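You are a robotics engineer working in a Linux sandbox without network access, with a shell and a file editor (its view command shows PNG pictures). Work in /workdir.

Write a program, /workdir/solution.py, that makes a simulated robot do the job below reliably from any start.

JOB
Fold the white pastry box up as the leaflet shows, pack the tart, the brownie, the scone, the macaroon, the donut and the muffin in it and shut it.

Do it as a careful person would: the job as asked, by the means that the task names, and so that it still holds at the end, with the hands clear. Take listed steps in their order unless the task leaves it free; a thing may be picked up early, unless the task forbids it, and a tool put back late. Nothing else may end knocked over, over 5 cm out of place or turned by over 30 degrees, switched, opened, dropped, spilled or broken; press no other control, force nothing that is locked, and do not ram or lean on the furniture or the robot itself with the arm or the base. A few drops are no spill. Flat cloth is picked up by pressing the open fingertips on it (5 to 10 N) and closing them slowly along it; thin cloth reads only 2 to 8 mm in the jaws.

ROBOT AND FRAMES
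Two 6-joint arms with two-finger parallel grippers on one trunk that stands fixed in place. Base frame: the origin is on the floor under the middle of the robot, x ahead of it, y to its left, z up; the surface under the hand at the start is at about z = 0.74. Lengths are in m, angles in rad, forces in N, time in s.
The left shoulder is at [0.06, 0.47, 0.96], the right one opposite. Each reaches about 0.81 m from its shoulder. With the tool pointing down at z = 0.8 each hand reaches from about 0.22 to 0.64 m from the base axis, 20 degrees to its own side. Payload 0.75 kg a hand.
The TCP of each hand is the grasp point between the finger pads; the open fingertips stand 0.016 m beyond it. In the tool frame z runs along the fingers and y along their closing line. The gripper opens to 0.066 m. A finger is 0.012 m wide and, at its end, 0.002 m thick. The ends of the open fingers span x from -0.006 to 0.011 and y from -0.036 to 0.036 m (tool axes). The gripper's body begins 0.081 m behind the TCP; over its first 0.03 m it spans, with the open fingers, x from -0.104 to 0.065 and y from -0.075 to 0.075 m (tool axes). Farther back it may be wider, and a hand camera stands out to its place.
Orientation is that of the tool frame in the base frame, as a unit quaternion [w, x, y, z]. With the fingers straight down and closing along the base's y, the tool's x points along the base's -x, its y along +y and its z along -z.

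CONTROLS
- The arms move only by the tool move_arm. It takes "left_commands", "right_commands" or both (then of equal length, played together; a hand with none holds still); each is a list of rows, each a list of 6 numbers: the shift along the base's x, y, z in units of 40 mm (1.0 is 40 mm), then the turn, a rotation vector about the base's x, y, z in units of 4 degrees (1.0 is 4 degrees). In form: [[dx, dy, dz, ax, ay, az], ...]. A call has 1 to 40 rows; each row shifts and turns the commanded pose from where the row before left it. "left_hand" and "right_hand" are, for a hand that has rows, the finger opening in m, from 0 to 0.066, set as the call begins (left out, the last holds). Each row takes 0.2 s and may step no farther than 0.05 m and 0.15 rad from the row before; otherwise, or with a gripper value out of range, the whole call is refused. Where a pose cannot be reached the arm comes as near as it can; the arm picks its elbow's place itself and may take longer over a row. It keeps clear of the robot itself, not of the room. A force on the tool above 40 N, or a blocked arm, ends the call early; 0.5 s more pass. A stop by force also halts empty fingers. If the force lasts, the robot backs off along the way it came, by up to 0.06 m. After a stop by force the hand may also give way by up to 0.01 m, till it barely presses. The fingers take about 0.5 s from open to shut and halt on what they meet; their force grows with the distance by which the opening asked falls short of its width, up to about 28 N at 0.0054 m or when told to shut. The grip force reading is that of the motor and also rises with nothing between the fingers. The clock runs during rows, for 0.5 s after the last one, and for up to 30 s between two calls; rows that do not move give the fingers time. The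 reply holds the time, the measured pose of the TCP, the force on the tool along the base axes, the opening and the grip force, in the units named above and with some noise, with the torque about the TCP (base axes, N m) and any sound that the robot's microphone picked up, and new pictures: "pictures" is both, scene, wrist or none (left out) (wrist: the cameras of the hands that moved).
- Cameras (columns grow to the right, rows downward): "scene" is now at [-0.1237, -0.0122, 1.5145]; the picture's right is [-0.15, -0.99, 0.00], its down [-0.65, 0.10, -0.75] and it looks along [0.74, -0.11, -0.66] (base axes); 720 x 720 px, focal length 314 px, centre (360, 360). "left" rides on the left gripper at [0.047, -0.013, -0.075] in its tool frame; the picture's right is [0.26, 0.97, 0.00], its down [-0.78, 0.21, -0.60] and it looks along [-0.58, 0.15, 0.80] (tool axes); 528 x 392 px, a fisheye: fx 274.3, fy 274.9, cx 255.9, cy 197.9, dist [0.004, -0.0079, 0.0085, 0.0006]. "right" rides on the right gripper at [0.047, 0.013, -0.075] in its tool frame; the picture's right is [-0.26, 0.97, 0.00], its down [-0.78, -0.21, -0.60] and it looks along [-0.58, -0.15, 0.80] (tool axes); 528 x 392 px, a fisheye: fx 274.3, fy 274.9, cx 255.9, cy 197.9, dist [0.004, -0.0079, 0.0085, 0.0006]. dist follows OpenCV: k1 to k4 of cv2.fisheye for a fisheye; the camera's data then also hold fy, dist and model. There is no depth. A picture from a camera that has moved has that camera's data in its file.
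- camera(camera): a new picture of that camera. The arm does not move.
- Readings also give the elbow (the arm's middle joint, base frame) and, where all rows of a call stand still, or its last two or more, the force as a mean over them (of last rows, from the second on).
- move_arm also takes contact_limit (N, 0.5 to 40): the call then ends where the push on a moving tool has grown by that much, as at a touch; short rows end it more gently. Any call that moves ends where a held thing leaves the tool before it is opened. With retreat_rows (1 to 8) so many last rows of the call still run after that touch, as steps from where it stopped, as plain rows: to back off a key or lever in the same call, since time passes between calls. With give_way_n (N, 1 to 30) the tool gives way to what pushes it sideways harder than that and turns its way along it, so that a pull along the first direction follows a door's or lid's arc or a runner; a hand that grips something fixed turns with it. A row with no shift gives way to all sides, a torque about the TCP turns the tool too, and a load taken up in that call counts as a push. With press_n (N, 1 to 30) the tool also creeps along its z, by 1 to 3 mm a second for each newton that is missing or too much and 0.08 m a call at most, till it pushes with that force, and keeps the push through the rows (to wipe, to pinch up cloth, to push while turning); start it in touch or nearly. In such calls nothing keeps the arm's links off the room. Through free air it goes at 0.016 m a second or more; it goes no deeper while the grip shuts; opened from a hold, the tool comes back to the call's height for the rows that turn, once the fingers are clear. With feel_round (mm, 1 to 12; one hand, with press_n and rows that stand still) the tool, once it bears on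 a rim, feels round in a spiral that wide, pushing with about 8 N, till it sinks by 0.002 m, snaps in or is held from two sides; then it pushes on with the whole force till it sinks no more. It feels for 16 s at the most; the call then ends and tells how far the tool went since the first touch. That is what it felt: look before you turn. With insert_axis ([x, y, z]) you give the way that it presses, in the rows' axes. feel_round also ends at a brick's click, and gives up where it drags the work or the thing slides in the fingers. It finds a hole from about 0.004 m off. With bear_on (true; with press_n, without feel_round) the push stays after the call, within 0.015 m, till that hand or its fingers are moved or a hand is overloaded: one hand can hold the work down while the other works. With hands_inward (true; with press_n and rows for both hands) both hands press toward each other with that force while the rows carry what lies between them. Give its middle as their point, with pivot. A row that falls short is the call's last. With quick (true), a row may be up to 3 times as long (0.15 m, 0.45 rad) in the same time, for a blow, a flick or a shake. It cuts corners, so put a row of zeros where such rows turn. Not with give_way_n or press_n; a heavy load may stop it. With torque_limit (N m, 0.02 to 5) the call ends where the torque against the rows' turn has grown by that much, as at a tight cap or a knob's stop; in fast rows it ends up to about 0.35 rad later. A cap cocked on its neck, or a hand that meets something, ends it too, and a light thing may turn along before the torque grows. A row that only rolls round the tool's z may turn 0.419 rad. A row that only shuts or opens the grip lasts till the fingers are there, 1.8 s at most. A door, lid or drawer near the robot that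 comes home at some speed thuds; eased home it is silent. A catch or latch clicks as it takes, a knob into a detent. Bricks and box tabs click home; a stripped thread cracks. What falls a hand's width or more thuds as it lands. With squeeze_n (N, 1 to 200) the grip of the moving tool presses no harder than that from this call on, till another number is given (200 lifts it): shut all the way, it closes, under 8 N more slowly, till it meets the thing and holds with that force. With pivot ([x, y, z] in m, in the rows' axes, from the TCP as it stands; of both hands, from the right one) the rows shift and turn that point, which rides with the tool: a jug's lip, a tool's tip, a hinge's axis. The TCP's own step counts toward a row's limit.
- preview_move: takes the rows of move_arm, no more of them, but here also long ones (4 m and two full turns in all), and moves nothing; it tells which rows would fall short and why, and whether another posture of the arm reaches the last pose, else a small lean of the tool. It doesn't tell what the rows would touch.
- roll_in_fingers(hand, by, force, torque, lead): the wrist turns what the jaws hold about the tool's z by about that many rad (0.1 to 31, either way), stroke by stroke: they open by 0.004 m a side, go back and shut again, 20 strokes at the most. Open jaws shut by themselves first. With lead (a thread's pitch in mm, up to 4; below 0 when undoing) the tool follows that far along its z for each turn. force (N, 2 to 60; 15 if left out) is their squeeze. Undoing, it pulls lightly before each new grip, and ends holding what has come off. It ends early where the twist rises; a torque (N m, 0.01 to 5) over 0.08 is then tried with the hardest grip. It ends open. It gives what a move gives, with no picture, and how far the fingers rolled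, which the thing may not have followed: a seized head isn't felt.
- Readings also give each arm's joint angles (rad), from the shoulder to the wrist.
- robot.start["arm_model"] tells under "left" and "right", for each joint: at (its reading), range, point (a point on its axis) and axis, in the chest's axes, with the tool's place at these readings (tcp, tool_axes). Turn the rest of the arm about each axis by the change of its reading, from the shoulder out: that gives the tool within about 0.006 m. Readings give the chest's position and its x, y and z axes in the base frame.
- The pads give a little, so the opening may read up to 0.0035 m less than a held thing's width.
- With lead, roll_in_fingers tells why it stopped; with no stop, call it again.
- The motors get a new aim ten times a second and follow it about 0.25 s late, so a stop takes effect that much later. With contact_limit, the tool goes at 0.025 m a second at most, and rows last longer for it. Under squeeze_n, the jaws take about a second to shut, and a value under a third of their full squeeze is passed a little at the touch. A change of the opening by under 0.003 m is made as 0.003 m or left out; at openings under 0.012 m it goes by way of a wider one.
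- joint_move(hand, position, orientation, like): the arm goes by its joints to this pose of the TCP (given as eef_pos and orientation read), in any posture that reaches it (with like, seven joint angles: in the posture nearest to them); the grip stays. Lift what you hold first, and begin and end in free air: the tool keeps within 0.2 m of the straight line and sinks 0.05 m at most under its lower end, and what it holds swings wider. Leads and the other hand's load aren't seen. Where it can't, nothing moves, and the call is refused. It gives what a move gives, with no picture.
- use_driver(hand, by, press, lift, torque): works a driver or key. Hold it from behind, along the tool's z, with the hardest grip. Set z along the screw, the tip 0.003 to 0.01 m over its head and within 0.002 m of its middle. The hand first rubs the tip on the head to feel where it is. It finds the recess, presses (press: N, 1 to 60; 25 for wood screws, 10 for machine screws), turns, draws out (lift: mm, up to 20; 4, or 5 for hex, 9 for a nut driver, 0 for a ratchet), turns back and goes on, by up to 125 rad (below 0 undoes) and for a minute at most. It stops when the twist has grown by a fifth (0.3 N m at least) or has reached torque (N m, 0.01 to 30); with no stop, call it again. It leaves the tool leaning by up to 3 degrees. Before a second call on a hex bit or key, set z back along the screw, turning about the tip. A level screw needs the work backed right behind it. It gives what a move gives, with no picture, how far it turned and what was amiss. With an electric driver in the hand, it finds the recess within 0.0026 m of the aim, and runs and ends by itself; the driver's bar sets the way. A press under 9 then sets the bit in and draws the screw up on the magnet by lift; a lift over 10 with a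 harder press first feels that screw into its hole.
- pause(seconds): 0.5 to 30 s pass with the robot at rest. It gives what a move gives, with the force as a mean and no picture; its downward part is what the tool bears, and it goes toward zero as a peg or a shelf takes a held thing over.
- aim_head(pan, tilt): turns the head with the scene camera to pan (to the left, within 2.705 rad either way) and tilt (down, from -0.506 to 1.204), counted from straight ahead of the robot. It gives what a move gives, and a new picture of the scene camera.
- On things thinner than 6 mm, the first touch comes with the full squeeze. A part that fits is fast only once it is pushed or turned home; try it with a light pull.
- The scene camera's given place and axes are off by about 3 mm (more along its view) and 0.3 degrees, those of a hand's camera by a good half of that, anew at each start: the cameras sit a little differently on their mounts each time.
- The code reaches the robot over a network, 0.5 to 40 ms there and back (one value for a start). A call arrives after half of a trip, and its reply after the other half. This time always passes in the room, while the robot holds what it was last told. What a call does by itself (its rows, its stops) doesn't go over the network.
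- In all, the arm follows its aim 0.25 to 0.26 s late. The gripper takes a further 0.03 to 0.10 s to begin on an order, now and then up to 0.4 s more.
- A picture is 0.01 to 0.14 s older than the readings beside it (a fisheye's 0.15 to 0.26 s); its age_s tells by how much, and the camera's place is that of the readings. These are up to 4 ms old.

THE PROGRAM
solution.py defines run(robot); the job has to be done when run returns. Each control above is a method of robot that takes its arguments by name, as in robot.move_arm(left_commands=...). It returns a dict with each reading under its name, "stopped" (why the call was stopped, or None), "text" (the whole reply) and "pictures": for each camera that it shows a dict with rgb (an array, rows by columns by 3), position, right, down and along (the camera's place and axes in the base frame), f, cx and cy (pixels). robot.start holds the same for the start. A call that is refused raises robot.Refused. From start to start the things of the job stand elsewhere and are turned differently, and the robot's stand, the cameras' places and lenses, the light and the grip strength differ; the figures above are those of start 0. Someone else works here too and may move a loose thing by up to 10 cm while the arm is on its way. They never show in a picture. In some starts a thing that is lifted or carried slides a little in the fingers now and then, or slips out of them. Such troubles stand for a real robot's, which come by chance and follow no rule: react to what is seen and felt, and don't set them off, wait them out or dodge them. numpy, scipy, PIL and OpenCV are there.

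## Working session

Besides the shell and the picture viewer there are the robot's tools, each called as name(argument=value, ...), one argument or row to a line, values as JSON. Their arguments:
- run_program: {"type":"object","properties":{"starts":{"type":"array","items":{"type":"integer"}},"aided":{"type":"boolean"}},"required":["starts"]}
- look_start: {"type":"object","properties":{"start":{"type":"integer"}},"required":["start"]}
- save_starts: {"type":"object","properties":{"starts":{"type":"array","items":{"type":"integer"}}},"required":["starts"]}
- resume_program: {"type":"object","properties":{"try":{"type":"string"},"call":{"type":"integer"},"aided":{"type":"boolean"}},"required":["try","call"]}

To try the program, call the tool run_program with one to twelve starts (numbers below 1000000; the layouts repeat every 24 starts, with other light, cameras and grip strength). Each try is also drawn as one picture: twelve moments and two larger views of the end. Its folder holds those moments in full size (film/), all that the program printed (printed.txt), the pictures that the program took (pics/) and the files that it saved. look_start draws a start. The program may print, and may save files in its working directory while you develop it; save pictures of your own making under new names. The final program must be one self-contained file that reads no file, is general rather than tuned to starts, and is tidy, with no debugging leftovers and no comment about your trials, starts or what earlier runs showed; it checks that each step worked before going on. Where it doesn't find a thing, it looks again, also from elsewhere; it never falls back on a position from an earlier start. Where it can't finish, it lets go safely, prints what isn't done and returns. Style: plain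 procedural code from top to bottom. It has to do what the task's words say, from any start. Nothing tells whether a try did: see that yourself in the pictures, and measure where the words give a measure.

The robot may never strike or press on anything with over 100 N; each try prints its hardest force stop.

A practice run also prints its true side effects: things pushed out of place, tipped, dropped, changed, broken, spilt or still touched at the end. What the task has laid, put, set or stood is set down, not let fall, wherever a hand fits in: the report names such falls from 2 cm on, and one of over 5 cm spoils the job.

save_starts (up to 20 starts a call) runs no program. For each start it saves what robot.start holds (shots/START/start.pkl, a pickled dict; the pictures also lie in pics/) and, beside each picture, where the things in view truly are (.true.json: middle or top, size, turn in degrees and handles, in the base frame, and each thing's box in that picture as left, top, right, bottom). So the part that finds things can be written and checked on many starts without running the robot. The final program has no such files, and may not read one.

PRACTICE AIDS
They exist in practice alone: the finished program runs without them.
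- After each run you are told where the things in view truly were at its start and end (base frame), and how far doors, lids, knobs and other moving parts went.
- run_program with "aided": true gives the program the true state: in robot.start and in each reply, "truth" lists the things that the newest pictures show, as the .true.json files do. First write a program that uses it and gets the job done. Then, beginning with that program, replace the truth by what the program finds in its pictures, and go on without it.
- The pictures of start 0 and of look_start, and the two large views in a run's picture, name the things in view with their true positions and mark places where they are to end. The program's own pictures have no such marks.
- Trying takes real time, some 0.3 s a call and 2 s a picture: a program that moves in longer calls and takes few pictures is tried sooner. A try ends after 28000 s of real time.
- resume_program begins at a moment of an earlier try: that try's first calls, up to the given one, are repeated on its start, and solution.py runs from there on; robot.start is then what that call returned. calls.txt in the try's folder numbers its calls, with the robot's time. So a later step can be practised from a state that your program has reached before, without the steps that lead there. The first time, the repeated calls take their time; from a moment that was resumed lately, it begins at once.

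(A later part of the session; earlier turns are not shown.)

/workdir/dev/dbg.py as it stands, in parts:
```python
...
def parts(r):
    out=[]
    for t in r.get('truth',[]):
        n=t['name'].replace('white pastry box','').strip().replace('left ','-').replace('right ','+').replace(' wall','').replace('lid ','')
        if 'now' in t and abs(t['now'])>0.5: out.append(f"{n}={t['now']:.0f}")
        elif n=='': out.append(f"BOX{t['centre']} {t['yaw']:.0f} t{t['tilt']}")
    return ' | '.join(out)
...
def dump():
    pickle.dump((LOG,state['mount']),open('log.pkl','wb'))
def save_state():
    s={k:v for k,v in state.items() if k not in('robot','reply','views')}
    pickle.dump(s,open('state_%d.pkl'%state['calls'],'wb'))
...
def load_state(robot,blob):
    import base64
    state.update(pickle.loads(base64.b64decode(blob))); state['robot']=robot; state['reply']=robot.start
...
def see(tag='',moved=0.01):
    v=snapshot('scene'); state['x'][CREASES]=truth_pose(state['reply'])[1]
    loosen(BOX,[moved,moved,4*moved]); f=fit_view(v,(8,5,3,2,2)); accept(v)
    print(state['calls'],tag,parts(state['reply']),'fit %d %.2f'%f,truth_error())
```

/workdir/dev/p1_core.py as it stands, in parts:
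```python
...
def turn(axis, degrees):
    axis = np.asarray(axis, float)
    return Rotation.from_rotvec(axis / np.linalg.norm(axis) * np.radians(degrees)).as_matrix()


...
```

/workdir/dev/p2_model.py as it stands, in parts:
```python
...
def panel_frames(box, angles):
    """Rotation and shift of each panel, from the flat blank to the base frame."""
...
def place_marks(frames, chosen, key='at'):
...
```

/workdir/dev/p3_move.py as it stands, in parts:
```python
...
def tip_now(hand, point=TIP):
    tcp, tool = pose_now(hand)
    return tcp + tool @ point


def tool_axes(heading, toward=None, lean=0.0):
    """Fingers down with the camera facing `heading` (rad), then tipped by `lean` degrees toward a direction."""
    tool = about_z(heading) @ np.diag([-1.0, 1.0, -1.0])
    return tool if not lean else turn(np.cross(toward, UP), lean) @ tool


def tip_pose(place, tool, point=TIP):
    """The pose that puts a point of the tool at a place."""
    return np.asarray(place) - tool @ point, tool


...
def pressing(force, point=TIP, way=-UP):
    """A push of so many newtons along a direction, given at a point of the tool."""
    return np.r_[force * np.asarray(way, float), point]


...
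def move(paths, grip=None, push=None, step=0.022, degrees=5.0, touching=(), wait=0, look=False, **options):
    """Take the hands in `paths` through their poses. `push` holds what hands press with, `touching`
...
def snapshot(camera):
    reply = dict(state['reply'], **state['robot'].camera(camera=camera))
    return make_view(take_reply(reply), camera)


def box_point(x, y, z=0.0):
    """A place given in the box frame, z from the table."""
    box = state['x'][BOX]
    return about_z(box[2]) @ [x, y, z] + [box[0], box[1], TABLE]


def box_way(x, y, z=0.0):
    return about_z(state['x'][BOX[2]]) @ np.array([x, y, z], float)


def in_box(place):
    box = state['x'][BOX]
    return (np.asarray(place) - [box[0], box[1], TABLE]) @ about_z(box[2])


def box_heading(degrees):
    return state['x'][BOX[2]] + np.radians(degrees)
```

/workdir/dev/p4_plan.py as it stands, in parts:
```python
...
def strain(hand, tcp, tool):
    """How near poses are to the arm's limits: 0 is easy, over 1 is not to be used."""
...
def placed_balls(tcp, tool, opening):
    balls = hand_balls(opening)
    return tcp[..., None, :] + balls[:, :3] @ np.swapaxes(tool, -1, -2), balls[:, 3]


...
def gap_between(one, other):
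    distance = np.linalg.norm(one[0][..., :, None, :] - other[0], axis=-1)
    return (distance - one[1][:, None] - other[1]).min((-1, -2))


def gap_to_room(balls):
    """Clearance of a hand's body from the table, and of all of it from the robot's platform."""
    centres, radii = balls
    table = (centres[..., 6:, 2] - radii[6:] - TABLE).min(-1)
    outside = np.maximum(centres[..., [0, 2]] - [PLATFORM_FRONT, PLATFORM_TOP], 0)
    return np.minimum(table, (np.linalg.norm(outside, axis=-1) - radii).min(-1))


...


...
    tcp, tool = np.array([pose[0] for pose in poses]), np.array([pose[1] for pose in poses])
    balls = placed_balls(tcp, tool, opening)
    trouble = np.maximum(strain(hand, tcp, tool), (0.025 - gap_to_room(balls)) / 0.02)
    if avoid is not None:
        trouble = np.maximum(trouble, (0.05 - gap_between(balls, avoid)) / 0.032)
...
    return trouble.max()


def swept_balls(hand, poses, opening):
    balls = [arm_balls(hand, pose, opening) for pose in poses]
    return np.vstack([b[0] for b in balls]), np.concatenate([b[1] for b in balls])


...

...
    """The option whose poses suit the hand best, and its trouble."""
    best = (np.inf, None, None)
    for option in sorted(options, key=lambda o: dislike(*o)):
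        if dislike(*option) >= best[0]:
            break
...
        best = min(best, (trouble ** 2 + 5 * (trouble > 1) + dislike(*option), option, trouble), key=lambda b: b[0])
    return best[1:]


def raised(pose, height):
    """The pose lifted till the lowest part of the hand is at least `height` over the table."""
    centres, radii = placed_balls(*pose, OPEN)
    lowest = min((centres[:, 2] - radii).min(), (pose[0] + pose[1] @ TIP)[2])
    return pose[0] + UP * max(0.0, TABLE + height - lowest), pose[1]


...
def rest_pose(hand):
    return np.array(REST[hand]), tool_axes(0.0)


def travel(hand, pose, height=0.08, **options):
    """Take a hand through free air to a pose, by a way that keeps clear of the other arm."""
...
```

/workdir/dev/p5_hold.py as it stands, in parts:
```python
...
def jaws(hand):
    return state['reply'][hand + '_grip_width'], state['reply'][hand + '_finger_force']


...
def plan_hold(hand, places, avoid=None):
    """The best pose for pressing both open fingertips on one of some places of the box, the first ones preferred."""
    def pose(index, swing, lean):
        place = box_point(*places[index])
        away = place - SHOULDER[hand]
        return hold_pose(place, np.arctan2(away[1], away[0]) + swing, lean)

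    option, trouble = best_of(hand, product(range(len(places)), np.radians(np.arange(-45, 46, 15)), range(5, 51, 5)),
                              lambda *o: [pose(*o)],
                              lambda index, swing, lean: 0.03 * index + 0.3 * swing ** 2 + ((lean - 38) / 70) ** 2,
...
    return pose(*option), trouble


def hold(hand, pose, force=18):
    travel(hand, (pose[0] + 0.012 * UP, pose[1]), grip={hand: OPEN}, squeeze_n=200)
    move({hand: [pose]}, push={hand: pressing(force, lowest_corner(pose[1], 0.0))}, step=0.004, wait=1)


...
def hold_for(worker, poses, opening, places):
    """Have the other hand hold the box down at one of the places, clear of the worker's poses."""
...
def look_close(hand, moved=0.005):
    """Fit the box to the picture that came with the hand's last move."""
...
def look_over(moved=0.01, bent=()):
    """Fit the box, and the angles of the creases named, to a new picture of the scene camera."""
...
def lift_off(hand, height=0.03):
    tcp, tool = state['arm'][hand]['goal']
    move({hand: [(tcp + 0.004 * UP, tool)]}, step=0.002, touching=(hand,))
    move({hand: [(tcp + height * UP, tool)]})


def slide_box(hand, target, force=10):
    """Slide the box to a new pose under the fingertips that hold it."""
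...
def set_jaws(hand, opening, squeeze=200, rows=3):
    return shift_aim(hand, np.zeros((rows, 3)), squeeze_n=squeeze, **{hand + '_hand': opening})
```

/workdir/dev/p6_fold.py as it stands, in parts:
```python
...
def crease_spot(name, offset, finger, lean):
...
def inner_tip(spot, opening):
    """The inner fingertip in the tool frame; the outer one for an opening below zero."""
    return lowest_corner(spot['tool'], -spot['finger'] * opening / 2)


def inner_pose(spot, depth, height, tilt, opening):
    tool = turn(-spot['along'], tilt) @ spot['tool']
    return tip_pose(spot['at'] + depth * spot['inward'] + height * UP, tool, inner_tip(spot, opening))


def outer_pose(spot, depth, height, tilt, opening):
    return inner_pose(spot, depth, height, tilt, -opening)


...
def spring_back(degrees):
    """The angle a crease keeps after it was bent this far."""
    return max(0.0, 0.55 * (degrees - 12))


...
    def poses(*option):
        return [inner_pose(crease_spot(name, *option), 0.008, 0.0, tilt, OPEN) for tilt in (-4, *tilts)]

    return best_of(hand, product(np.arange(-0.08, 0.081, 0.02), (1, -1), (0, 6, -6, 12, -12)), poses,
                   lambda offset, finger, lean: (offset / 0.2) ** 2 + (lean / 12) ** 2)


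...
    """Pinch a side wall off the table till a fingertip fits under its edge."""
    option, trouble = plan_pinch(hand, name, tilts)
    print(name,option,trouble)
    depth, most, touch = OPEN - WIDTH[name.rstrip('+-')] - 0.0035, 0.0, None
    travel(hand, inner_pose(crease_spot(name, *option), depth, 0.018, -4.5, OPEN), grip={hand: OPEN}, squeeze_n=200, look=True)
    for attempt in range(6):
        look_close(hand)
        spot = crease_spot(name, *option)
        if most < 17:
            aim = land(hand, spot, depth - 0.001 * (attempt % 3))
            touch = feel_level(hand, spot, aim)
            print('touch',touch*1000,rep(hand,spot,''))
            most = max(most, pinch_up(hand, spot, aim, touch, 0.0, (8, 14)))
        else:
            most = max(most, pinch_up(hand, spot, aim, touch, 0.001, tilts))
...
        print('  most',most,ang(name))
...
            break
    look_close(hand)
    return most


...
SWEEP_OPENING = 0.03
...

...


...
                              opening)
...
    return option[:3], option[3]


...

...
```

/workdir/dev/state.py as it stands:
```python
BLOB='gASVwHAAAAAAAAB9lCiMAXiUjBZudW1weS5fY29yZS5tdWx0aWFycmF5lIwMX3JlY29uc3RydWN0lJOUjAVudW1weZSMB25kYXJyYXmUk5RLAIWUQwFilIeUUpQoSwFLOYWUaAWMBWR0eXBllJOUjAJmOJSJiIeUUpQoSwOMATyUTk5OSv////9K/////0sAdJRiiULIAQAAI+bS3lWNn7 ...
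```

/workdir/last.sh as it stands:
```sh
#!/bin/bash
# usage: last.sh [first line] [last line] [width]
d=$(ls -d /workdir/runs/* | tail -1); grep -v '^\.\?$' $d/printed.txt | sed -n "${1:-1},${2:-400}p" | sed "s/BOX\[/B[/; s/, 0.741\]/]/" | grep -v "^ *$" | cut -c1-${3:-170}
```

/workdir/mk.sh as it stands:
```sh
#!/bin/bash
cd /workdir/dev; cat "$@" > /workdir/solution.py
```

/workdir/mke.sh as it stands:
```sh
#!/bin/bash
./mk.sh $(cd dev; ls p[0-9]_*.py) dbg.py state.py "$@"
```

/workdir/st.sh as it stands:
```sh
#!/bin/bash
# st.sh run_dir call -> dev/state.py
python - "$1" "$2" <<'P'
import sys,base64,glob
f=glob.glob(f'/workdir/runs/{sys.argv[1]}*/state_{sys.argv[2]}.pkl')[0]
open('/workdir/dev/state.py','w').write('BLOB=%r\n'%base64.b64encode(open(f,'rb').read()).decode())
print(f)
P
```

resume_program(
  try="035_start5",
  call=156,
  aided=true,
)

```text
start 5: the program ran to its end; ended at 310 s after 22 calls; force stops 0; side effects: none; picture: runs/036_start5/film.png
truly, at the start (base frame, m): white pastry box middle [0.415, 0.226, 0.741], turned -4.0 degrees; tart middle [0.314, -0.241, 0.751], turned -155.0 degrees; white pastry box inside top [0.415, 0.227, 0.742], turned -4.0 degrees; brownie middle [0.333, -0.323, 0.751], turned -35.0 degrees; scone middle [0.337, -0.135, 0.753], turned -80.0 degrees; macaroon middle [0.547, -0.065, 0.754], turned -7.0 degrees; donut middle [0.428, -0.306, 0.75], turned 150.0 degrees; muffin middle [0.493, -0.182, 0.755], turned 65.0 degrees; white pastry box left front ear middle [0.28, 0.103, 0.741], turned to -0.0 degrees (shut 90.0, open 0.0); white pastry box front wall middle [0.406, 0.095, 0.741], turned to -0.0 degrees (shut 90.0, open 0.0); white pastry box wall top middle [0.405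, 0.067, 0.741], turned to -0.0 degrees (shut 90.0, open 0.0); white pastry box inner wall middle [0.403, 0.039, 0.741], turned to -0.0 degrees (shut 90.0, open 0.0); white pastry box left side middle [0.288, 0.234, 0.741], turned to 0.0 degrees (shut 90.0, open 0.0); white pastry box right front ear middle [0.533, 0.086, 0.741], turned to -0.0 degrees (shut 90.0, open 0.0); white pastry box right side middle [0.542, 0.217, 0.741], turned to 0.0 degrees (shut 90.0, open 0.0); white pastry box left back ear middle [0.298, 0.364, 0.741], turned to 0.0 degrees (shut 90.0, open 0.0)
truly, at the end (base frame, m): white pastry box middle [0.412, 0.27, 0.741], turned -7.0 degrees; tart middle [0.314, -0.241, 0.751], turned -155.0 degrees; white pastry box inside top [0.412, 0.271, 0.742], turned -7.0 degrees; brownie middle [0.333, -0.323, 0.751], turned -35.0 degrees; scone middle [0.337, -0.135, 0.753], turned -80.0 degrees; macaroon middle [0.547, -0.065, 0.754], turned -7.0 degrees; donut middle [0.428, -0.306, 0.75], turned 150.0 degrees; muffin middle [0.493, -0.182, 0.755], turned 65.0 degrees; white pastry box inner wall middle [0.39, 0.084, 0.743], turned to 3.6 degrees (shut 90.0, open 0.0); white pastry box wall top middle [0.393, 0.112, 0.741], turned to -0.4 degrees (shut 90.0, open 0.0); white pastry box front wall middle [0.397, 0.14, 0.741], turned to 0.2 degrees (shut 90.0, open 0.0); white pastry box right front ear middle [0.478, 0.153, 0.773], turned to 78.2 degrees (shut 90.0, open 0.0); white pastry box left front ear middle [0.321, 0.171, 0.772], turned to 77.6 degrees (shut 90.0, open 0.0); white pastry box right side middle [0.519, 0.258, 0.766], turned to 75.9 degrees (shut 90.0, open 0.0); white pastry box left side middle [0.306, 0.282, 0.766],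 turned to 77.5 degrees (shut 90.0, open 0.0); white pastry box right back ear middle [0.505, 0.367, 0.773], turned to 79.3 degrees (shut 90.0, open 0.0)
truly, parts that move: white pastry box left front ear turns from 90 (shut) to 0 (open) degrees: -0 at the start, -11.2 to 149.5 on the way, 77.6 at the end; white pastry box front wall turns from 90 (shut) to 0 (open) degrees: -0 at the start, -2.3 to 0.5 on the way, 0.2 at the end; white pastry box wall top turns from 90 (shut) to 0 (open) degrees: -0 at the start, -0.4 to 15.1 on the way, -0.4 at the end; white pastry box inner wall turns from 90 (shut) to 0 (open) degrees: -0 at the start, -0.3 to 19.8 on the way, 3.6 at the end; white pastry box left side turns from 90 (shut) to 0 (open) degrees: 0 at the start, 0 to 147.9 on the way, 77.5 at the end; white pastry box right front ear turns from 90 (shut) to 0 (open) degrees: -0 at the start, -5.8 to 150.7 on the way, 78.2 at the end; white pastry box right side turns from 90 (shut) to 0 (open) degrees: 0 at the start, 0 to 144.4 on the way, 75.9 at the end; white pastry box left back ear turns from 90 (shut) to 0 (open) degrees: 0 at the start, -11.3 to 152.6 on the way, 79.2 at the end
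```

```bash
cd /workdir && ./last.sh 1 140 190; ls runs/036*/pics | tail -12
```

```text
top (np.float64(1.3877787807814457e-17), -1, 0) 0.045124727043050546
   look 37 0.54 step [-1.7  0.9 -7.3] vs truth [-2.4  4.9  5.5]
   land (D9.4 z5.8/0.7 w65.3 f0)
touch [2.6 0.7] (D9.8 z2.6/3.1 w65.9 f0)
   pinned (D10.5 z2.6/0.8 w65.9 f0)
   closed (D4.4 z2.2/0.5 w58.3 f6)
   tilt 8 (D4.8 z2.6/10.5 w57.8 f5)
   tilt 14 (D4.9 z2.6/16.8 w57.5 f9)
  most 17.319364908529028 0.0
   look 37 0.59 step [ 2.8  3.2 -3.9] vs truth [-0.5  4.5  7.9]
   pinned (D7.8 z1.9/0.5 w65.9 f1)
   closed (D7.2 z1.9/0.8 w61.0 f7)
   tilt 12 (D7.3 z2.8/15.0 w60.5 f5)
   tilt 22 (D6.7 z2.9/25.1 w59.1 f5)
   tilt 28 (D7.1 z2.8/30.3 w58.6 f4)
  most 35.78885871976649 -0.4
   look 26 0.53 step [0.4 6.9 3.2] vs truth [-1.3  4.3 10.9]
35.78885871976649
178 over B[0.412, 0.27] -7 t0 | inner=4 | +front ear=78 | -front ear=78 | +side=76 | -side=78 | +back ear=79 share 0.94 [ 409.7  273.7 -108.4] [-2.4  4.  10.3] []
193_scene.json
193_scene.png
197_left.json
197_left.png
207_left.json
207_left.png
214_left.json
214_left.png
217_scene.json
217_scene.png
```

```bash
cd /workdir
python - <<'P'
s=open('dev/p4_plan.py').read()
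a=s.index('def trouble_of'); b=s.index('def swept_balls')
s=s[:a]+'''def standing_card():
    """The edges of the box that stand clear of the table, as balls."""
    points = place_marks(panel_frames(state['x'][BOX], state['x'][CREASES]), np.arange(0, len(MARKS['panel']), 2))
    points = points[points[:, 2] > TABLE + 0.02]
    return points, np.zeros(len(points))


def trouble_of(hand, poses, opening=OPEN, avoid=None, things=None):
    """How near some poses come to the arm's limits, the room, the other hand and some things; over 1 is too near."""
    tcp, tool = np.array([pose[0] for pose in poses]), np.array([pose[1] for pose in poses])
    balls = placed_balls(tcp, tool, opening)
    trouble = np.maximum(strain(hand, tcp, tool), (0.025 - gap_to_room(balls)) / 0.02)
    if avoid is not None:
        trouble = np.maximum(trouble, (0.05 - gap_between(balls, avoid)) / 0.032)
    if things is not None and len(things[1]):
        trouble = np.maximum(trouble, (0.016 - gap_between(balls, things)) / 0.014)
    return trouble.max()


'''+s[b:]
s=s.replace("def best_of(hand, options, poses_of, dislike, opening=OPEN, avoid=None):","def best_of(hand, options, poses_of, dislike, opening=OPEN, avoid=None, things=None):")
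s=s.replace("trouble = trouble_of(hand, poses_of(*option), opening, avoid)","trouble = trouble_of(hand, poses_of(*option), opening, avoid, things)")
open('dev/p4_plan.py','w').write(s)
s=open('dev/p5_hold.py').read()
s=s.replace("((lean - 38) / 50) ** 2, OPEN, avoid)","((lean - 38) / 70) ** 2,\n                              OPEN, avoid, standing_card())")
open('dev/p5_hold.py','w').write(s)
s=open('dev/p6_fold.py').read()
s=s.replace("def plan_pinch(hand, name):","def plan_pinch(hand, name, tilts):").replace("for tilt in (-4, 12, 28)]","for tilt in (-4, *tilts)]")
s=s.replace("def start_side(hand, name):","def start_side(hand, name, tilts=(12, 22, 28), enough=30):").replace("plan_pinch(hand, name)\n","plan_pinch(hand, name, tilts)\n")
s=s.replace("touch, 0.001, (12, 22, 28))","touch, 0.001, tilts)").replace("if most > 30:","if most > enough:")
s=s.replace("        state['x'][CREASE[name]] = np.radians(spring_back(most))\n","""        creases = ('top', 'inner') if name == 'top' else (name,)
        for crease in creases:
            state['x'][CREASE[crease]] = np.radians(spring_back(most / len(creases)))
""")
s+='''

FLOOR_HOLDS = [(x, y) for y in (0.02, 0.045, 0.07) for x in (0, 0.025, -0.025)]
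RAISE_PATH = [(-0.099, 0.002), (-0.093, 0.02), (-0.08, 0.045), (-0.06, 0.065), (-0.035, 0.076), (-0.01, 0.078), (0.012, 0.072)]
ROLL_PATH = [(-0.065, 0.062), (-0.02, 0.066), (0.01, 0.066), (0.026, 0.06), (0.03, 0.05), (0.028, 0.038), (0.024, 0.026)]
ROLL_OPENING = 0.034


def plan_front(poses, tilts, opening):
    option, trouble = best_of('right', product((0.0, 0.025, -0.025, 0.05, -0.05), (1, -1), range(-30, 31, 10), tilts),
                              lambda offset, finger, lean, tilt: poses(crease_spot('front', offset, finger, lean), tilt),
                              lambda offset, finger, lean, tilt: (offset / 0.12) ** 2 + (lean / 55) ** 2 + ((tilt - tilts[0]) / 25) ** 2,
                              opening)
    print('front',option,trouble)
    return option[:3], option[3]


def raise_front():
    def poses(spot, tilt):
        return [outer_pose(spot, depth, height, tilt, SWEEP_OPENING) for depth, height in RAISE_PATH]

    option, tilt = plan_front(poses, (-25, -32), SWEEP_OPENING)
    spot = crease_spot('front', *option)
    hold_for('right', poses(spot, tilt), SWEEP_OPENING, FLOOR_HOLDS)
    travel('right', outer_pose(spot, -0.112, 0.018, tilt, SWEEP_OPENING), grip={'right': SWEEP_OPENING}, look=True)
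    look_close('right')
    spot = crease_spot('front', *option)
    path, finger = poses(spot, tilt), inner_tip(spot, -SWEEP_OPENING)
    move({'right': [outer_pose(spot, -0.111, 0.002, tilt, SWEEP_OPENING)]}, push={'right': pressing(2, finger)}, step=0.006, wait=1)
    move({'right': path[:1]}, push={'right': pressing(4, finger, spot['inward'])}, step=0.003, wait=1)
    for p in path[1:]:
        move({'right': [p]}, push={'right': pressing(2, finger, spot['inward'])}, step=0.01, look=True)
        print(in_box(tip_now('right',finger))*1000,parts(state['reply']))
    move({'right': [outer_pose(spot, -0.03, 0.085, tilt, SWEEP_OPENING), outer_pose(spot, -0.06, 0.11, tilt, SWEEP_OPENING)]}, look=True)
    print(parts(state['reply']))
'''
open('dev/p6_fold.py','w').write(s)
P
./st.sh 036 178
cat > dev/e18.py <<'E'
def run(robot):
    load_state(robot,BLOB)
    print(start_side('left','top',(14,28,38,46),45)); move({'left':[raised(state['arm']['left']['goal'],0.08)]}); look_over(); save_state()
    raise_front(); see(); save_state()
    dump()
    print(' '*3500)
E
./mke.sh e18.py
```

```text
/workdir/runs/036_start5/state_178.pkl
```

resume_program(
  try="036_start5",
  call=178,
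  aided=true,
)

```text
start 5: the program ran to its end; ended at 404 s after 54 calls; force stops 0; side effects: tart box is still touched; picture: runs/037_start5/film.png
truly, at the start (base frame, m): white pastry box middle [0.415, 0.226, 0.741], turned -4.0 degrees; tart middle [0.314, -0.241, 0.751], turned -155.0 degrees; white pastry box inside top [0.415, 0.227, 0.742], turned -4.0 degrees; brownie middle [0.333, -0.323, 0.751], turned -35.0 degrees; scone middle [0.337, -0.135, 0.753], turned -80.0 degrees; macaroon middle [0.547, -0.065, 0.754], turned -7.0 degrees; donut middle [0.428, -0.306, 0.75], turned 150.0 degrees; muffin middle [0.493, -0.182, 0.755], turned 65.0 degrees; white pastry box left front ear middle [0.28, 0.103, 0.741], turned to -0.0 degrees (shut 90.0, open 0.0); white pastry box front wall middle [0.406, 0.095, 0.741], turned to -0.0 degrees (shut 90.0, open 0.0); white pastry box wall top middle [0.405, 0.067, 0.741], turned to -0.0 degrees (shut 90.0, open 0.0); white pastry box inner wall middle [0.403, 0.039, 0.741], turned to -0.0 degrees (shut 90.0, open 0.0); white pastry box left side middle [0.288, 0.234, 0.741], turned to 0.0 degrees (shut 90.0, open 0.0); white pastry box right front ear middle [0.533, 0.086, 0.741], turned to -0.0 degrees (shut 90.0, open 0.0); white pastry box right side middle [0.542, 0.217, 0.741], turned to 0.0 degrees (shut 90.0, open 0.0); white pastry box left back ear middle [0.298, 0.364, 0.741], turned to 0.0 degrees (shut 90.0, open 0.0)
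truly, at the end (base frame, m): white pastry box middle [0.437, 0.316, 0.741], turned -3.0 degrees; tart middle [0.314, -0.241, 0.751], turned -155.0 degrees; white pastry box inside top [0.438, 0.317, 0.742], turned -3.0 degrees; brownie middle [0.333, -0.323, 0.751], turned -35.0 degrees; scone middle [0.337, -0.135, 0.753], turned -80.0 degrees; macaroon middle [0.547, -0.065, 0.754], turned -7.0 degrees; muffin middle [0.493, -0.182, 0.755], turned 65.0 degrees; white pastry box right side middle [0.545, 0.31, 0.766], turned to 75.8 degrees (shut 90.0, open 0.0); white pastry box right back ear middle [0.524, 0.419, 0.773], turned to 78.6 degrees (shut 90.0, open 0.0); white pastry box inner wall middle [0.428, 0.136, 0.773], turned to 16.6 degrees (shut 90.0, open 0.0); white pastry box back wall middle [0.444, 0.446, 0.741], turned to 0.0 degrees (shut 90.0, open 0.0); white pastry box left front ear middle [0.353, 0.211, 0.773], turned to 77.2 degrees (shut 90.0, open 0.0); white pastry box wall top middle [0.429, 0.159, 0.757], turned to 2.3 degrees (shut 90.0, open 0.0); white pastry box left side middle [0.331, 0.321, 0.766], turned to 76.7 degrees (shut 90.0, open 0.0); white pastry box left back ear middle [0.363, 0.427, 0.772], turned to 78.5 degrees (shut 90.0, open 0.0); white pastry box front wall middle [0.431, 0.186, 0.749], turned to 17.2 degrees (shut 90.0, open 0.0)
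truly, parts that move: white pastry box left front ear turns from 90 (shut) to 0 (open) degrees: -0 at the start, -0 to 77.8 on the way, 77.2 at the end; white pastry box front wall turns from 90 (shut) to 0 (open) degrees: -0 at the start, -0.7 to 25.6 on the way, 17.2 at the end; white pastry box wall top turns from 90 (shut) to 0 (open) degrees: -0 at the start, -0.4 to 15.9 on the way, 2.3 at the end; white pastry box inner wall turns from 90 (shut) to 0 (open) degrees: -0 at the start, -0.3 to 37.6 on the way, 16.6 at the end; white pastry box left side turns from 90 (shut) to 0 (open) degrees: 0 at the start, 0 to 77.5 on the way, 76.7 at the end; white pastry box right front ear turns from 90 (shut) to 0 (open) degrees: -0 at the start, -0 to 78.4 on the way, 77.5 at the end; white pastry box right side turns from 90 (shut) to 0 (open) degrees: 0 at the start, 0 to 75.9 on the way, 75.8 at the end; white pastry box left back ear turns from 90 (shut) to 0 (open) degrees: 0 at the start, 0 to 79.5 on the way, 78.5 at the end
```

```bash
cd /workdir && ./last.sh 1 140 190
```

```text
top (np.float64(1.3877787807814457e-17), -1, 0) 0.6052358695726335
   look 32 0.53 step [-0.2  0.5  0.7] vs truth [-2.6  4.5 11. ]
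   land (D8.5 z5.7/0.6 w65.3 f0)
touch [2.4 0.6] (D8.8 z2.4/3.0 w65.9 f0)
   pinned (D9.7 z2.6/0.6 w65.9 f1)
   closed (D4.5 z2.2/0.6 w58.3 f5)
   tilt 8 (D4.2 z2.5/10.7 w57.2 f6)
   tilt 14 (D4.4 z2.7/16.4 w57.0 f6)
  most 17.016969923171253 1.5
   look 27 0.53 step [0.6 2.3 2.9] vs truth [-2.5  3.9 21.3]
   pinned (D8.3 z2.1/0.5 w65.9 f0)
   closed (D7.3 z2.1/0.8 w60.2 f8)
   tilt 14 (D7.2 z2.7/16.9 w59.4 f6)
   tilt 28 (D6.5 z2.8/29.5 w57.2 f4)
   tilt 38 (D4.6 z3.7/34.6 w49.7 f4)
  most 34.80727705015021 1.8
   look 30 0.67 step [-0.3  7.   4.5] vs truth [-4.1  2.9 29.8]
   pinned (D6.2 z2.0/1.0 w65.1 f0)
   closed (D6.1 z2.1/0.7 w54.0 f9)
   tilt 14 (D6.3 z2.5/15.0 w53.2 f6)
   tilt 28 (D3.8 z3.6/25.9 w47.3 f5)
  most 34.80727705015021 2.1
   look 18 0.53 step [ 5.5 12.3 15.8] vs truth [-1.8  3.  28.9]
   pinned (D2.6 z2.0/0.8 w65.3 f0)
   closed (D2.4 z2.0/0.7 w50.5 f8)
   tilt 14 (D2.3 z2.4/13.9 w50.0 f6)
  most 34.80727705015021 2.6
   look 26 0.57 step [ 5.9  5.3 15.3] vs truth [-1.7  3.  17.2]
   pinned (D8.6 z1.9/0.4 w65.6 f0)
   closed (D5.7 z1.7/0.4 w55.9 f7)
   tilt 14 (D5.8 z2.2/15.2 w54.5 f7)
   tilt 28 (D2.6 z3.7/25.1 w45.9 f5)
  most 34.80727705015021 2.4
   look 16 0.62 step [ 4.7 13.5 21.4] vs truth [-4.1  3.8 32.4]
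   pinned (D2.2 z1.6/0.5 w65.1 f0)
   closed (D1.5 z1.7/0.5 w50.0 f6)
   tilt 14 (D-0.3 z2.4/13.7 w47.0 f8)
  most 34.80727705015021 3.3
   look 29 0.57 step [ 8.9  7.2 -2.7] vs truth [-1.6  5.4  0.2]
34.80727705015021
219 over B[0.437, 0.316] -3 t0 | inner=17 | wall top=3 | -front ear=77 | +front ear=78 | -side=77 | +side=76 | -back ear=78 share 0.87 [434.9 321.1 -41.5] [-1.6  4.7  9.2] []
front (-0.05, -1, -20, -32) 1.954539154335239
   hold [24.1 21.6 18.3] 0.18753960217153334 0.06707570974403691
   look 16 0.26 step [0. 0. 0.] vs truth [-2.7  5.4 10.9]
[ -50.6 -193.3   23.7] B[0.437, 0.316] -3 t0 | inner=21 | wall top=5 | front=7 | -front ear=77 | +side=76 | +back ear=79 | -side=77
[ -51.3 -183.3   43.1] B[0.437, 0.316] -3 t0 | inner=28 | wall top=9 | -front ear=77 | +side=76 | front=13 | +back ear=79 | -side=77
[ -51.1 -164.    63.3] B[0.437, 0.316] -3 t0 | inner=34 | wall top=13 | -front ear=77 | +side=76 | front=26 | +back ear=79 | -side=77
[ -54.1 -140.8   90.9] B[0.437, 0.316] -3 t0 | +side=76 | +back ear=79 | -front ear=77 | inner=17 | wall top=2 | -side=77 | -back ear=78
[ -64.4 -144.5   68.3] B[0.437, 0.316] -3 t0 | -front ear=77 | +side=76 | inner=17 | wall top=2 | front=17 | +back ear=79 | -side=77
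[ -70.9 -141.6   67.8] B[0.437, 0.316] -3 t0 | -front ear=77 | +side=76 | inner=17 | wall top=2 | +back ear=79 | front=17 | -side=77
B[0.437, 0.316] -3 t0 | +side=76 | +back ear=79 | inner=17 | -front ear=77 | wall top=2 | -side=77 | -back ear=78
232  B[0.437, 0.316] -3 t0 | +side=76 | +back ear=79 | inner=17 | -front ear=77 | wall top=2 | -side=77 | -back ear=78 | front=17 fit 231 0.96 [-3.6  5.2  4.3]
```

```bash
cd /workdir
cat >> dev/p6_fold.py <<'E'


def roll_front():
    def poses(spot, tilt):
        return ([inner_pose(spot, depth, height, tilt, ROLL_OPENING) for depth, height in ROLL_PATH]
                + [inner_pose(spot, 0.006, 0.018, tilt + 10, 0.007)])

    option, tilt = plan_front(poses, (-15,), ROLL_OPENING)
    spot = crease_spot('front', *option)
    hold_for('right', poses(spot, tilt), ROLL_OPENING, FLOOR_HOLDS)
    travel('right', inner_pose(spot, -0.1, 0.075, tilt, ROLL_OPENING), grip={'right': ROLL_OPENING}, height=0.11, look=True)
    look_close('right')
    spot = crease_spot('front', *option)
    path = poses(spot, tilt)
    move({'right': [inner_pose(spot, -0.09, 0.05, tilt, ROLL_OPENING)]})
    for p in path[:-1]:
        move({'right': [p]}, touching=('right',), step=0.006, look=True)
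        print(in_box(tip_now('right',inner_tip(spot,jaws('right')[0])))*1000,jaws('right'),parts(state['reply']))
    save_state()
    move({'right': path[-1:]}, grip={'right': 0.012}, touching=('right',), step=0.003, degrees=2, look=True)
    print(in_box(tip_now('right',inner_tip(spot,jaws('right')[0])))*1000,jaws('right'),parts(state['reply']))
    move({'right': path[-1:]}, grip={'right': 0.0}, touching=('right',), wait=4, look=True)
    print(in_box(tip_now('right',inner_tip(spot,jaws('right')[0])))*1000,jaws('right'),parts(state['reply']))
E
cat >> dev/dbg.py <<'E'
def shift(hand,target):
    target=np.array(target)
    for k in range(3):
        d=np.r_[target[:2]-state['x'][BOX[:2]],0.1*(target[2]-state['x'][BOX[2]])]
        if np.abs(d).max()<0.012: break
        hold(hand,plan_hold(hand,[(0,0),(0,0.03)])[0],10); slide_box(hand,target); lift_off(hand,0.07); see()
E
cat > dev/e18.py <<'E'
def run(robot):
    load_state(robot,BLOB); see()
    shift('left',(0.40,0.23,0.0)); save_state()
    raise_front(); see(); save_state()
    lift_off('left',0.07); travel('right',rest_pose('right'),height=0.12)
    shift('left',(0.395,0.155,0.0)); save_state()
    roll_front(); see(); save_state()
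    dump()
    print(' '*3500)
E
./mke.sh e18.py
```

```text
(no output)
```

resume_program(
  try="036_start5",
  call=178,
  aided=true,
)

```text
start 5: the program ran to its end; ended at 398 s after 44 calls; force stops 0; side effects: tart box is still touched; tart box left front ear is still touched; picture: runs/038_start5/film.png
truly, at the start (base frame, m): white pastry box middle [0.415, 0.226, 0.741], turned -4.0 degrees; tart middle [0.314, -0.241, 0.751], turned -155.0 degrees; white pastry box inside top [0.415, 0.227, 0.742], turned -4.0 degrees; brownie middle [0.333, -0.323, 0.751], turned -35.0 degrees; scone middle [0.337, -0.135, 0.753], turned -80.0 degrees; macaroon middle [0.547, -0.065, 0.754], turned -7.0 degrees; donut middle [0.428, -0.306, 0.75], turned 150.0 degrees; muffin middle [0.493, -0.182, 0.755], turned 65.0 degrees; white pastry box left front ear middle [0.28, 0.103, 0.741], turned to -0.0 degrees (shut 90.0, open 0.0); white pastry box front wall middle [0.406, 0.095, 0.741], turned to -0.0 degrees (shut 90.0, open 0.0); white pastry box wall top middle [0.405, 0.067, 0.741], turned to -0.0 degrees (shut 90.0, open 0.0); white pastry box inner wall middle [0.403, 0.039, 0.741], turned to -0.0 degrees (shut 90.0, open 0.0); white pastry box left side middle [0.288, 0.234, 0.741], turned to 0.0 degrees (shut 90.0, open 0.0); white pastry box right front ear middle [0.533, 0.086, 0.741], turned to -0.0 degrees (shut 90.0, open 0.0); white pastry box right side middle [0.542, 0.217, 0.741], turned to 0.0 degrees (shut 90.0, open 0.0); white pastry box left back ear middle [0.298, 0.364, 0.741], turned to 0.0 degrees (shut 90.0, open 0.0)
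truly, at the end (base frame, m): white pastry box middle [0.406, 0.153, 0.741], turned -5.0 degrees; tart middle [0.314, -0.241, 0.751], turned -155.0 degrees; white pastry box inside top [0.406, 0.154, 0.742], turned -5.0 degrees; brownie middle [0.333, -0.323, 0.751], turned -35.0 degrees; scone middle [0.337, -0.135, 0.753], turned -80.0 degrees; macaroon middle [0.547, -0.065, 0.754], turned -7.0 degrees; muffin middle [0.493, -0.182, 0.755], turned 65.0 degrees; white pastry box left front ear middle [0.327, 0.054, 0.766], turned to 84.8 degrees (shut 90.0, open 0.0); white pastry box front wall middle [0.396, 0.022, 0.741], turned to -0.0 degrees (shut 90.0, open 0.0); white pastry box wall top middle [0.393, -0.006, 0.741], turned to 1.4 degrees (shut 90.0, open 0.0); white pastry box left side middle [0.306, 0.161, 0.767], turned to 91.5 degrees (shut 90.0, open 0.0); white pastry box inner wall middle [0.391, -0.034, 0.744], turned to 5.2 degrees (shut 90.0, open 0.0); white pastry box back wall middle [0.417, 0.283, 0.741], turned to 0.0 degrees (shut 90.0, open 0.0); white pastry box left back ear middle [0.342, 0.266, 0.766], turned to 79.1 degrees (shut 90.0, open 0.0); white pastry box right side middle [0.513, 0.144, 0.766], turned to 75.5 degrees (shut 90.0, open 0.0); white pastry box right back ear middle [0.495, 0.253, 0.773], turned to 79.1 degrees (shut 90.0, open 0.0)
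truly, parts that move: white pastry box left front ear turns from 90 (shut) to 0 (open) degrees: -0 at the start, -0 to 84.8 on the way, 84.8 at the end; white pastry box front wall turns from 90 (shut) to 0 (open) degrees: -0 at the start, -0 to 0.2 on the way, -0 at the end; white pastry box wall top turns from 90 (shut) to 0 (open) degrees: -0 at the start, -1.2 to 1.4 on the way, 1.4 at the end; white pastry box inner wall turns from 90 (shut) to 0 (open) degrees: -0 at the start, -0 to 5.2 on the way, 5.2 at the end; white pastry box left side turns from 90 (shut) to 0 (open) degrees: 0 at the start, 0 to 91.6 on the way, 91.5 at the end; white pastry box right front ear turns from 90 (shut) to 0 (open) degrees: -0 at the start, -0 to 78.2 on the way, 78 at the end; white pastry box right side turns from 90 (shut) to 0 (open) degrees: 0 at the start, 0 to 75.9 on the way, 75.5 at the end; white pastry box left back ear turns from 90 (shut) to 0 (open) degrees: 0 at the start, 0 to 79.2 on the way, 79.1 at the end
```

```bash
cd /workdir && ./last.sh 1 140 400 | sed -E 's/ \| [-+]back ear=[0-9]+//g' | cut -c1-200
```

```text
179  B[0.412, 0.27] -7 t0 | inner=4 | +front ear=78 | -front ear=78 | +side=76 | -side=78 fit 307 0.94 [-2.5  5.3  9.7]
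185  B[0.409, 0.225] -6 t0 | -side=77 | +side=76 | -front ear=78 | +front ear=78 fit 356 0.93 [-1.8  5.4 10.9]
front (-0.025, 1, -10, -32) 0.8803962426404525
   hold [-0.6 21.7 18.3] 0.194269349201914 0.05570454572288948
   look 54 0.47 step [ 0.2  0.  13.5] vs truth [-1.5  5.5 23.5]
[ -24.6 -194.8   27.6] B[0.41, 0.225] -5 t0 | inner=5 | wall top=1 | -front ear=77 | -side=77 | +side=76
[ -23.9 -179.7   52.8] B[0.41, 0.225] -5 t0 | inner=5 | wall top=1 | -front ear=77 | -side=77 | +side=76
[ -25.1 -161.2   68.4] B[0.41, 0.225] -5 t0 | wall top=1 | -front ear=77 | inner=5 | -side=77 | +side=76
[ -26.3 -136.8   79.3] B[0.41, 0.225] -5 t0 | -front ear=77 | -side=77 | wall top=1 | inner=5 | +side=76
[ -26.  -111.4   81.1] B[0.41, 0.225] -5 t0 | -front ear=77 | -side=77 | wall top=1 | +side=76
[-25.8 -89.5  76. ] B[0.41, 0.225] -5 t0 | -front ear=77 | -side=77 | +side=76 | wall top=1
B[0.41, 0.225] -5 t0 | -side=77 | +side=76 | -front ear=77 | inner=5 | wall top=1
199  B[0.41, 0.225] -5 t0 | -side=77 | +side=76 | -front ear=77 | inner=5 | wall top=1 fit 250 0.91 [-1.7  5.4  9.3]
208  B[0.405, 0.155] -5 t0 | -side=77 | +side=76 | -front ear=77 | +front ear=78 | wall top=1 fit 365 0.95 [-1.   5.4 10.1]
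front (-0.05, 1, -20, -15) 0.5729695940126974
   hold [-0.5 23.3 18. ] 0.08139412085382192 0.06699170637387977
   look 30 0.51 step [1.7 1.1 9.7] vs truth [ 0.1  7.7 19.3]
[ -50.1 -168.6   62.4] (0.034, 0.0) B[0.406, 0.153] -5 t0 | inner=5 | -front ear=77 | wall top=1 | -side=77 | +side=76
[ -48.9 -123.3   66.5] (0.034, 0.1) B[0.406, 0.153] -5 t0 | -front ear=77 | wall top=1 | inner=5 | -side=77 | +side=76
[-48.9 -92.9  65.9] (0.034, 0.0) B[0.406, 0.153] -5 t0 | -front ear=77 | wall top=1 | -side=77 | +side=76 | inner=5
[-49.1 -77.1  59.7] (0.034, 0.1) B[0.406, 0.153] -5 t0 | -front ear=77 | wall top=1 | -side=77 | +side=76
[-44.3 -73.7  55. ] (0.034, 0.0) B[0.406, 0.153] -5 t0 | -front ear=81 | wall top=1 | -side=82 | +side=76
[-37.5 -77.9  45.7] (0.034, 0.0) B[0.406, 0.153] -5 t0 | -front ear=77 | wall top=1 | -side=92 | inner=5 | +side=76
[-37.2 -76.8  45.7] (0.0343, 1.7) B[0.406, 0.153] -5 t0 | -front ear=78 | wall top=1 | -side=92 | inner=5 | +side=76
[-34.7 -92.3  35.9] (0.0119, 0.0) B[0.406, 0.153] -5 t0 | -front ear=82 | wall top=1 | -side=92 | inner=5 | +side=76
[ -34.3 -100.1   32.9] (0.0, 24.0) B[0.406, 0.153] -5 t0 | -front ear=85 | wall top=1 | -side=92 | inner=5 | +side=76
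222  B[0.406, 0.153] -5 t0 | -front ear=85 | wall top=1 | -side=92 | inner=5 | +side=76 fit 271 0.95 [-0.4  5.8 12.7]
```

```bash
cd /workdir
python - <<'P'
s=open('dev/p6_fold.py').read()
s=s.replace('''def plan_front(''','''def tipped_pose(sign, y, flip, lean, pitch, height=0.028):
    """The jaws hold a side wall while the box is tipped up about its front crease."""
    across, back = box_way(sign, 0), box_way(0, 1)
    slant, tip = turn(np.cross(UP, across), 8), turn(box_way(1, 0), pitch)
    tool = tip @ slant @ tool_axes(box_heading(90 + 180 * flip), -back, lean)
    return tip_pose(box_point(0, -END_Y) + tip @ ((END_Y + y) * back + SIDE_X * across + height * slant @ UP), tool)


def tip_front(most=45):
    """Crease the front wall: the right hand pins it while the left one tips the box up by a side wall."""
    def poses(*option):
        return [tipped_pose(*option, pitch) for pitch in (0, 15, 30, most)]

    option, trouble = best_of('left', product((-1, 1), (0.05, 0.03), (0, 1), (20, 10)), poses,
                              lambda sign, y, flip, lean: 0.1 * (lean < 20) + 0.1 * (y < 0.05), 0.01)
    print('tip',option,trouble)
    hold_for('left', poses(*option), 0.01, [(x, -0.141) for x in (0, 0.01, -0.01)])
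    travel('left', tipped_pose(*option, 0, 0.07), grip={'left': 0.04}, squeeze_n=200, look=True)
    look_close('left')
    move({'left': [tipped_pose(*option, 0)]}, step=0.01)
    set_jaws('left', 0.0, 200, 4)
    print('  grasp',jaws('left'))
    move({'left': [tipped_pose(*option, pitch) for pitch in range(5, most + 1, 5)]}, touching=('left',), step=0.014, wait=1, look=True)
    print(parts(state['reply']),jaws('left')); snapshot('scene')
    move({'left': [tipped_pose(*option, pitch) for pitch in range(most - 5, -1, -5)]}, touching=('left',), step=0.014)
    set_jaws('left', 0.03)
    move({'left': [tipped_pose(*option, 0, 0.08)]})
    lift_off('right', 0.07)
    state['x'][CREASE['front']] = np.radians(spring_back(most))


def plan_front(''')
a=s.index("    travel('right', outer_pose(spot, -0.112, 0.018"); b=s.index("    for p in path[1:]:")
s=s[:a]+'''    travel('right', outer_pose(spot, -0.115, 0.04, tilt, SWEEP_OPENING), grip={'right': SWEEP_OPENING}, look=True)
    look_close('right')
    spot = crease_spot('front', *option)
    path, finger = poses(spot, tilt), inner_tip(spot, -SWEEP_OPENING)
    move({'right': [outer_pose(spot, -0.115, 0.012, tilt, SWEEP_OPENING), path[0]]}, step=0.008, touching=('right',))
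'''+s[b:]
s=s.replace("RAISE_PATH = [(-0.099, 0.002), (-0.093, 0.02), (-0.08, 0.045), (-0.06, 0.065), (-0.035, 0.076), (-0.01, 0.078), (0.012, 0.072)]","RAISE_PATH = [(-0.088, 0.012), (-0.078, 0.035), (-0.06, 0.053), (-0.035, 0.064), (-0.01, 0.066), (0.012, 0.064)]")
open('dev/p6_fold.py','w').write(s)
P
./st.sh 035 156
cat > dev/e18.py <<'E'
def run(robot):
    load_state(robot,BLOB); see()
    tip_front(); see(); save_state()
    travel('right',rest_pose('right'))
    shift('left',(0.40,0.22,0.0)); save_state()
    raise_front(); see(); save_state()
    lift_off('left',0.07); travel('right',rest_pose('right'),height=0.12)
    shift('left',(0.395,0.155,0.0)); save_state()
    roll_front(); see(); save_state()
    dump()
    print(' '*3500)
E
./mke.sh e18.py
```

```text
/workdir/runs/035_start5/state_156.pkl
```

resume_program(
  try="035_start5",
  call=156,
  aided=true,
)

```text
start 5: the program ran to its end; ended at 389 s after 54 calls; force stops 0; side effects: tart box is still touched; tart box inner is still touched; picture: runs/039_start5/film.png
truly, at the start (base frame, m): white pastry box middle [0.415, 0.226, 0.741], turned -4.0 degrees; tart middle [0.314, -0.241, 0.751], turned -155.0 degrees; white pastry box inside top [0.415, 0.227, 0.742], turned -4.0 degrees; brownie middle [0.333, -0.323, 0.751], turned -35.0 degrees; scone middle [0.337, -0.135, 0.753], turned -80.0 degrees; macaroon middle [0.547, -0.065, 0.754], turned -7.0 degrees; donut middle [0.428, -0.306, 0.75], turned 150.0 degrees; muffin middle [0.493, -0.182, 0.755], turned 65.0 degrees; white pastry box left front ear middle [0.28, 0.103, 0.741], turned to -0.0 degrees (shut 90.0, open 0.0); white pastry box front wall middle [0.406, 0.095, 0.741], turned to -0.0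 degrees (shut 90.0, open 0.0); white pastry box wall top middle [0.405, 0.067, 0.741], turned to -0.0 degrees (shut 90.0, open 0.0); white pastry box inner wall middle [0.403, 0.039, 0.741], turned to -0.0 degrees (shut 90.0, open 0.0); white pastry box left side middle [0.288, 0.234, 0.741], turned to 0.0 degrees (shut 90.0, open 0.0); white pastry box right front ear middle [0.533, 0.086, 0.741], turned to -0.0 degrees (shut 90.0, open 0.0); white pastry box right side middle [0.542, 0.217, 0.741], turned to 0.0 degrees (shut 90.0, open 0.0); white pastry box left back ear middle [0.298, 0.364, 0.741], turned to 0.0 degrees (shut 90.0, open 0.0)
truly, at the end (base frame, m): white pastry box middle [0.406, 0.155, 0.741], turned -4.0 degrees; tart middle [0.314, -0.241, 0.751], turned -155.0 degrees; white pastry box inside top [0.406, 0.156, 0.742], turned -4.0 degrees; brownie middle [0.333, -0.323, 0.751], turned -35.0 degrees; scone middle [0.337, -0.135, 0.753], turned -80.0 degrees; macaroon middle [0.547, -0.065, 0.754], turned -7.0 degrees; muffin middle [0.493, -0.182, 0.755], turned 65.0 degrees; white pastry box left front ear middle [0.306, 0.076, 0.776], turned to 124.1 degrees (shut 90.0, open 0.0); white pastry box front wall middle [0.4, 0.06, 0.766], turned to 110.0 degrees (shut 90.0, open 0.0); white pastry box wall top middle [0.401, 0.069, 0.792], turned to 1.1 degrees (shut 90.0, open 0.0); white pastry box inner wall middle [0.401, 0.08, 0.818], turned to 1.2 degrees (shut 90.0, open 0.0); white pastry box back wall middle [0.415, 0.286, 0.741], turned to 0.0 degrees (shut 90.0, open 0.0); white pastry box left side middle [0.291, 0.163, 0.763], turned to 56.7 degrees (shut 90.0, open 0.0); white pastry box left back ear middle [0.321, 0.268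, 0.777], turned to 79.3 degrees (shut 90.0, open 0.0); white pastry box right side middle [0.522, 0.148, 0.763], turned to 56.0 degrees (shut 90.0, open 0.0); white pastry box right back ear middle [0.506, 0.256, 0.778], turned to 79.3 degrees (shut 90.0, open 0.0)
truly, parts that move: white pastry box left front ear turns from 90 (shut) to 0 (open) degrees: -0 at the start, -0 to 157.4 on the way, 124.1 at the end; white pastry box front wall turns from 90 (shut) to 0 (open) degrees: -0 at the start, -0.7 to 131.2 on the way, 110 at the end; white pastry box wall top turns from 90 (shut) to 0 (open) degrees: -0 at the start, -0.2 to 6.4 on the way, 1.1 at the end; white pastry box inner wall turns from 90 (shut) to 0 (open) degrees: -0 at the start, -0.3 to 5.5 on the way, 1.2 at the end; white pastry box left side turns from 90 (shut) to 0 (open) degrees: 0 at the start, 0 to 82.9 on the way, 56.7 at the end; white pastry box right front ear turns from 90 (shut) to 0 (open) degrees: -0 at the start, -0 to 78.6 on the way, 78.3 at the end; white pastry box right side turns from 90 (shut) to 0 (open) degrees: 0 at the start, 0 to 75.9 on the way, 56 at the end; white pastry box left back ear turns from 90 (shut) to 0 (open) degrees: 0 at the start, 0 to 79.5 on the way, 79.3 at the end
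```

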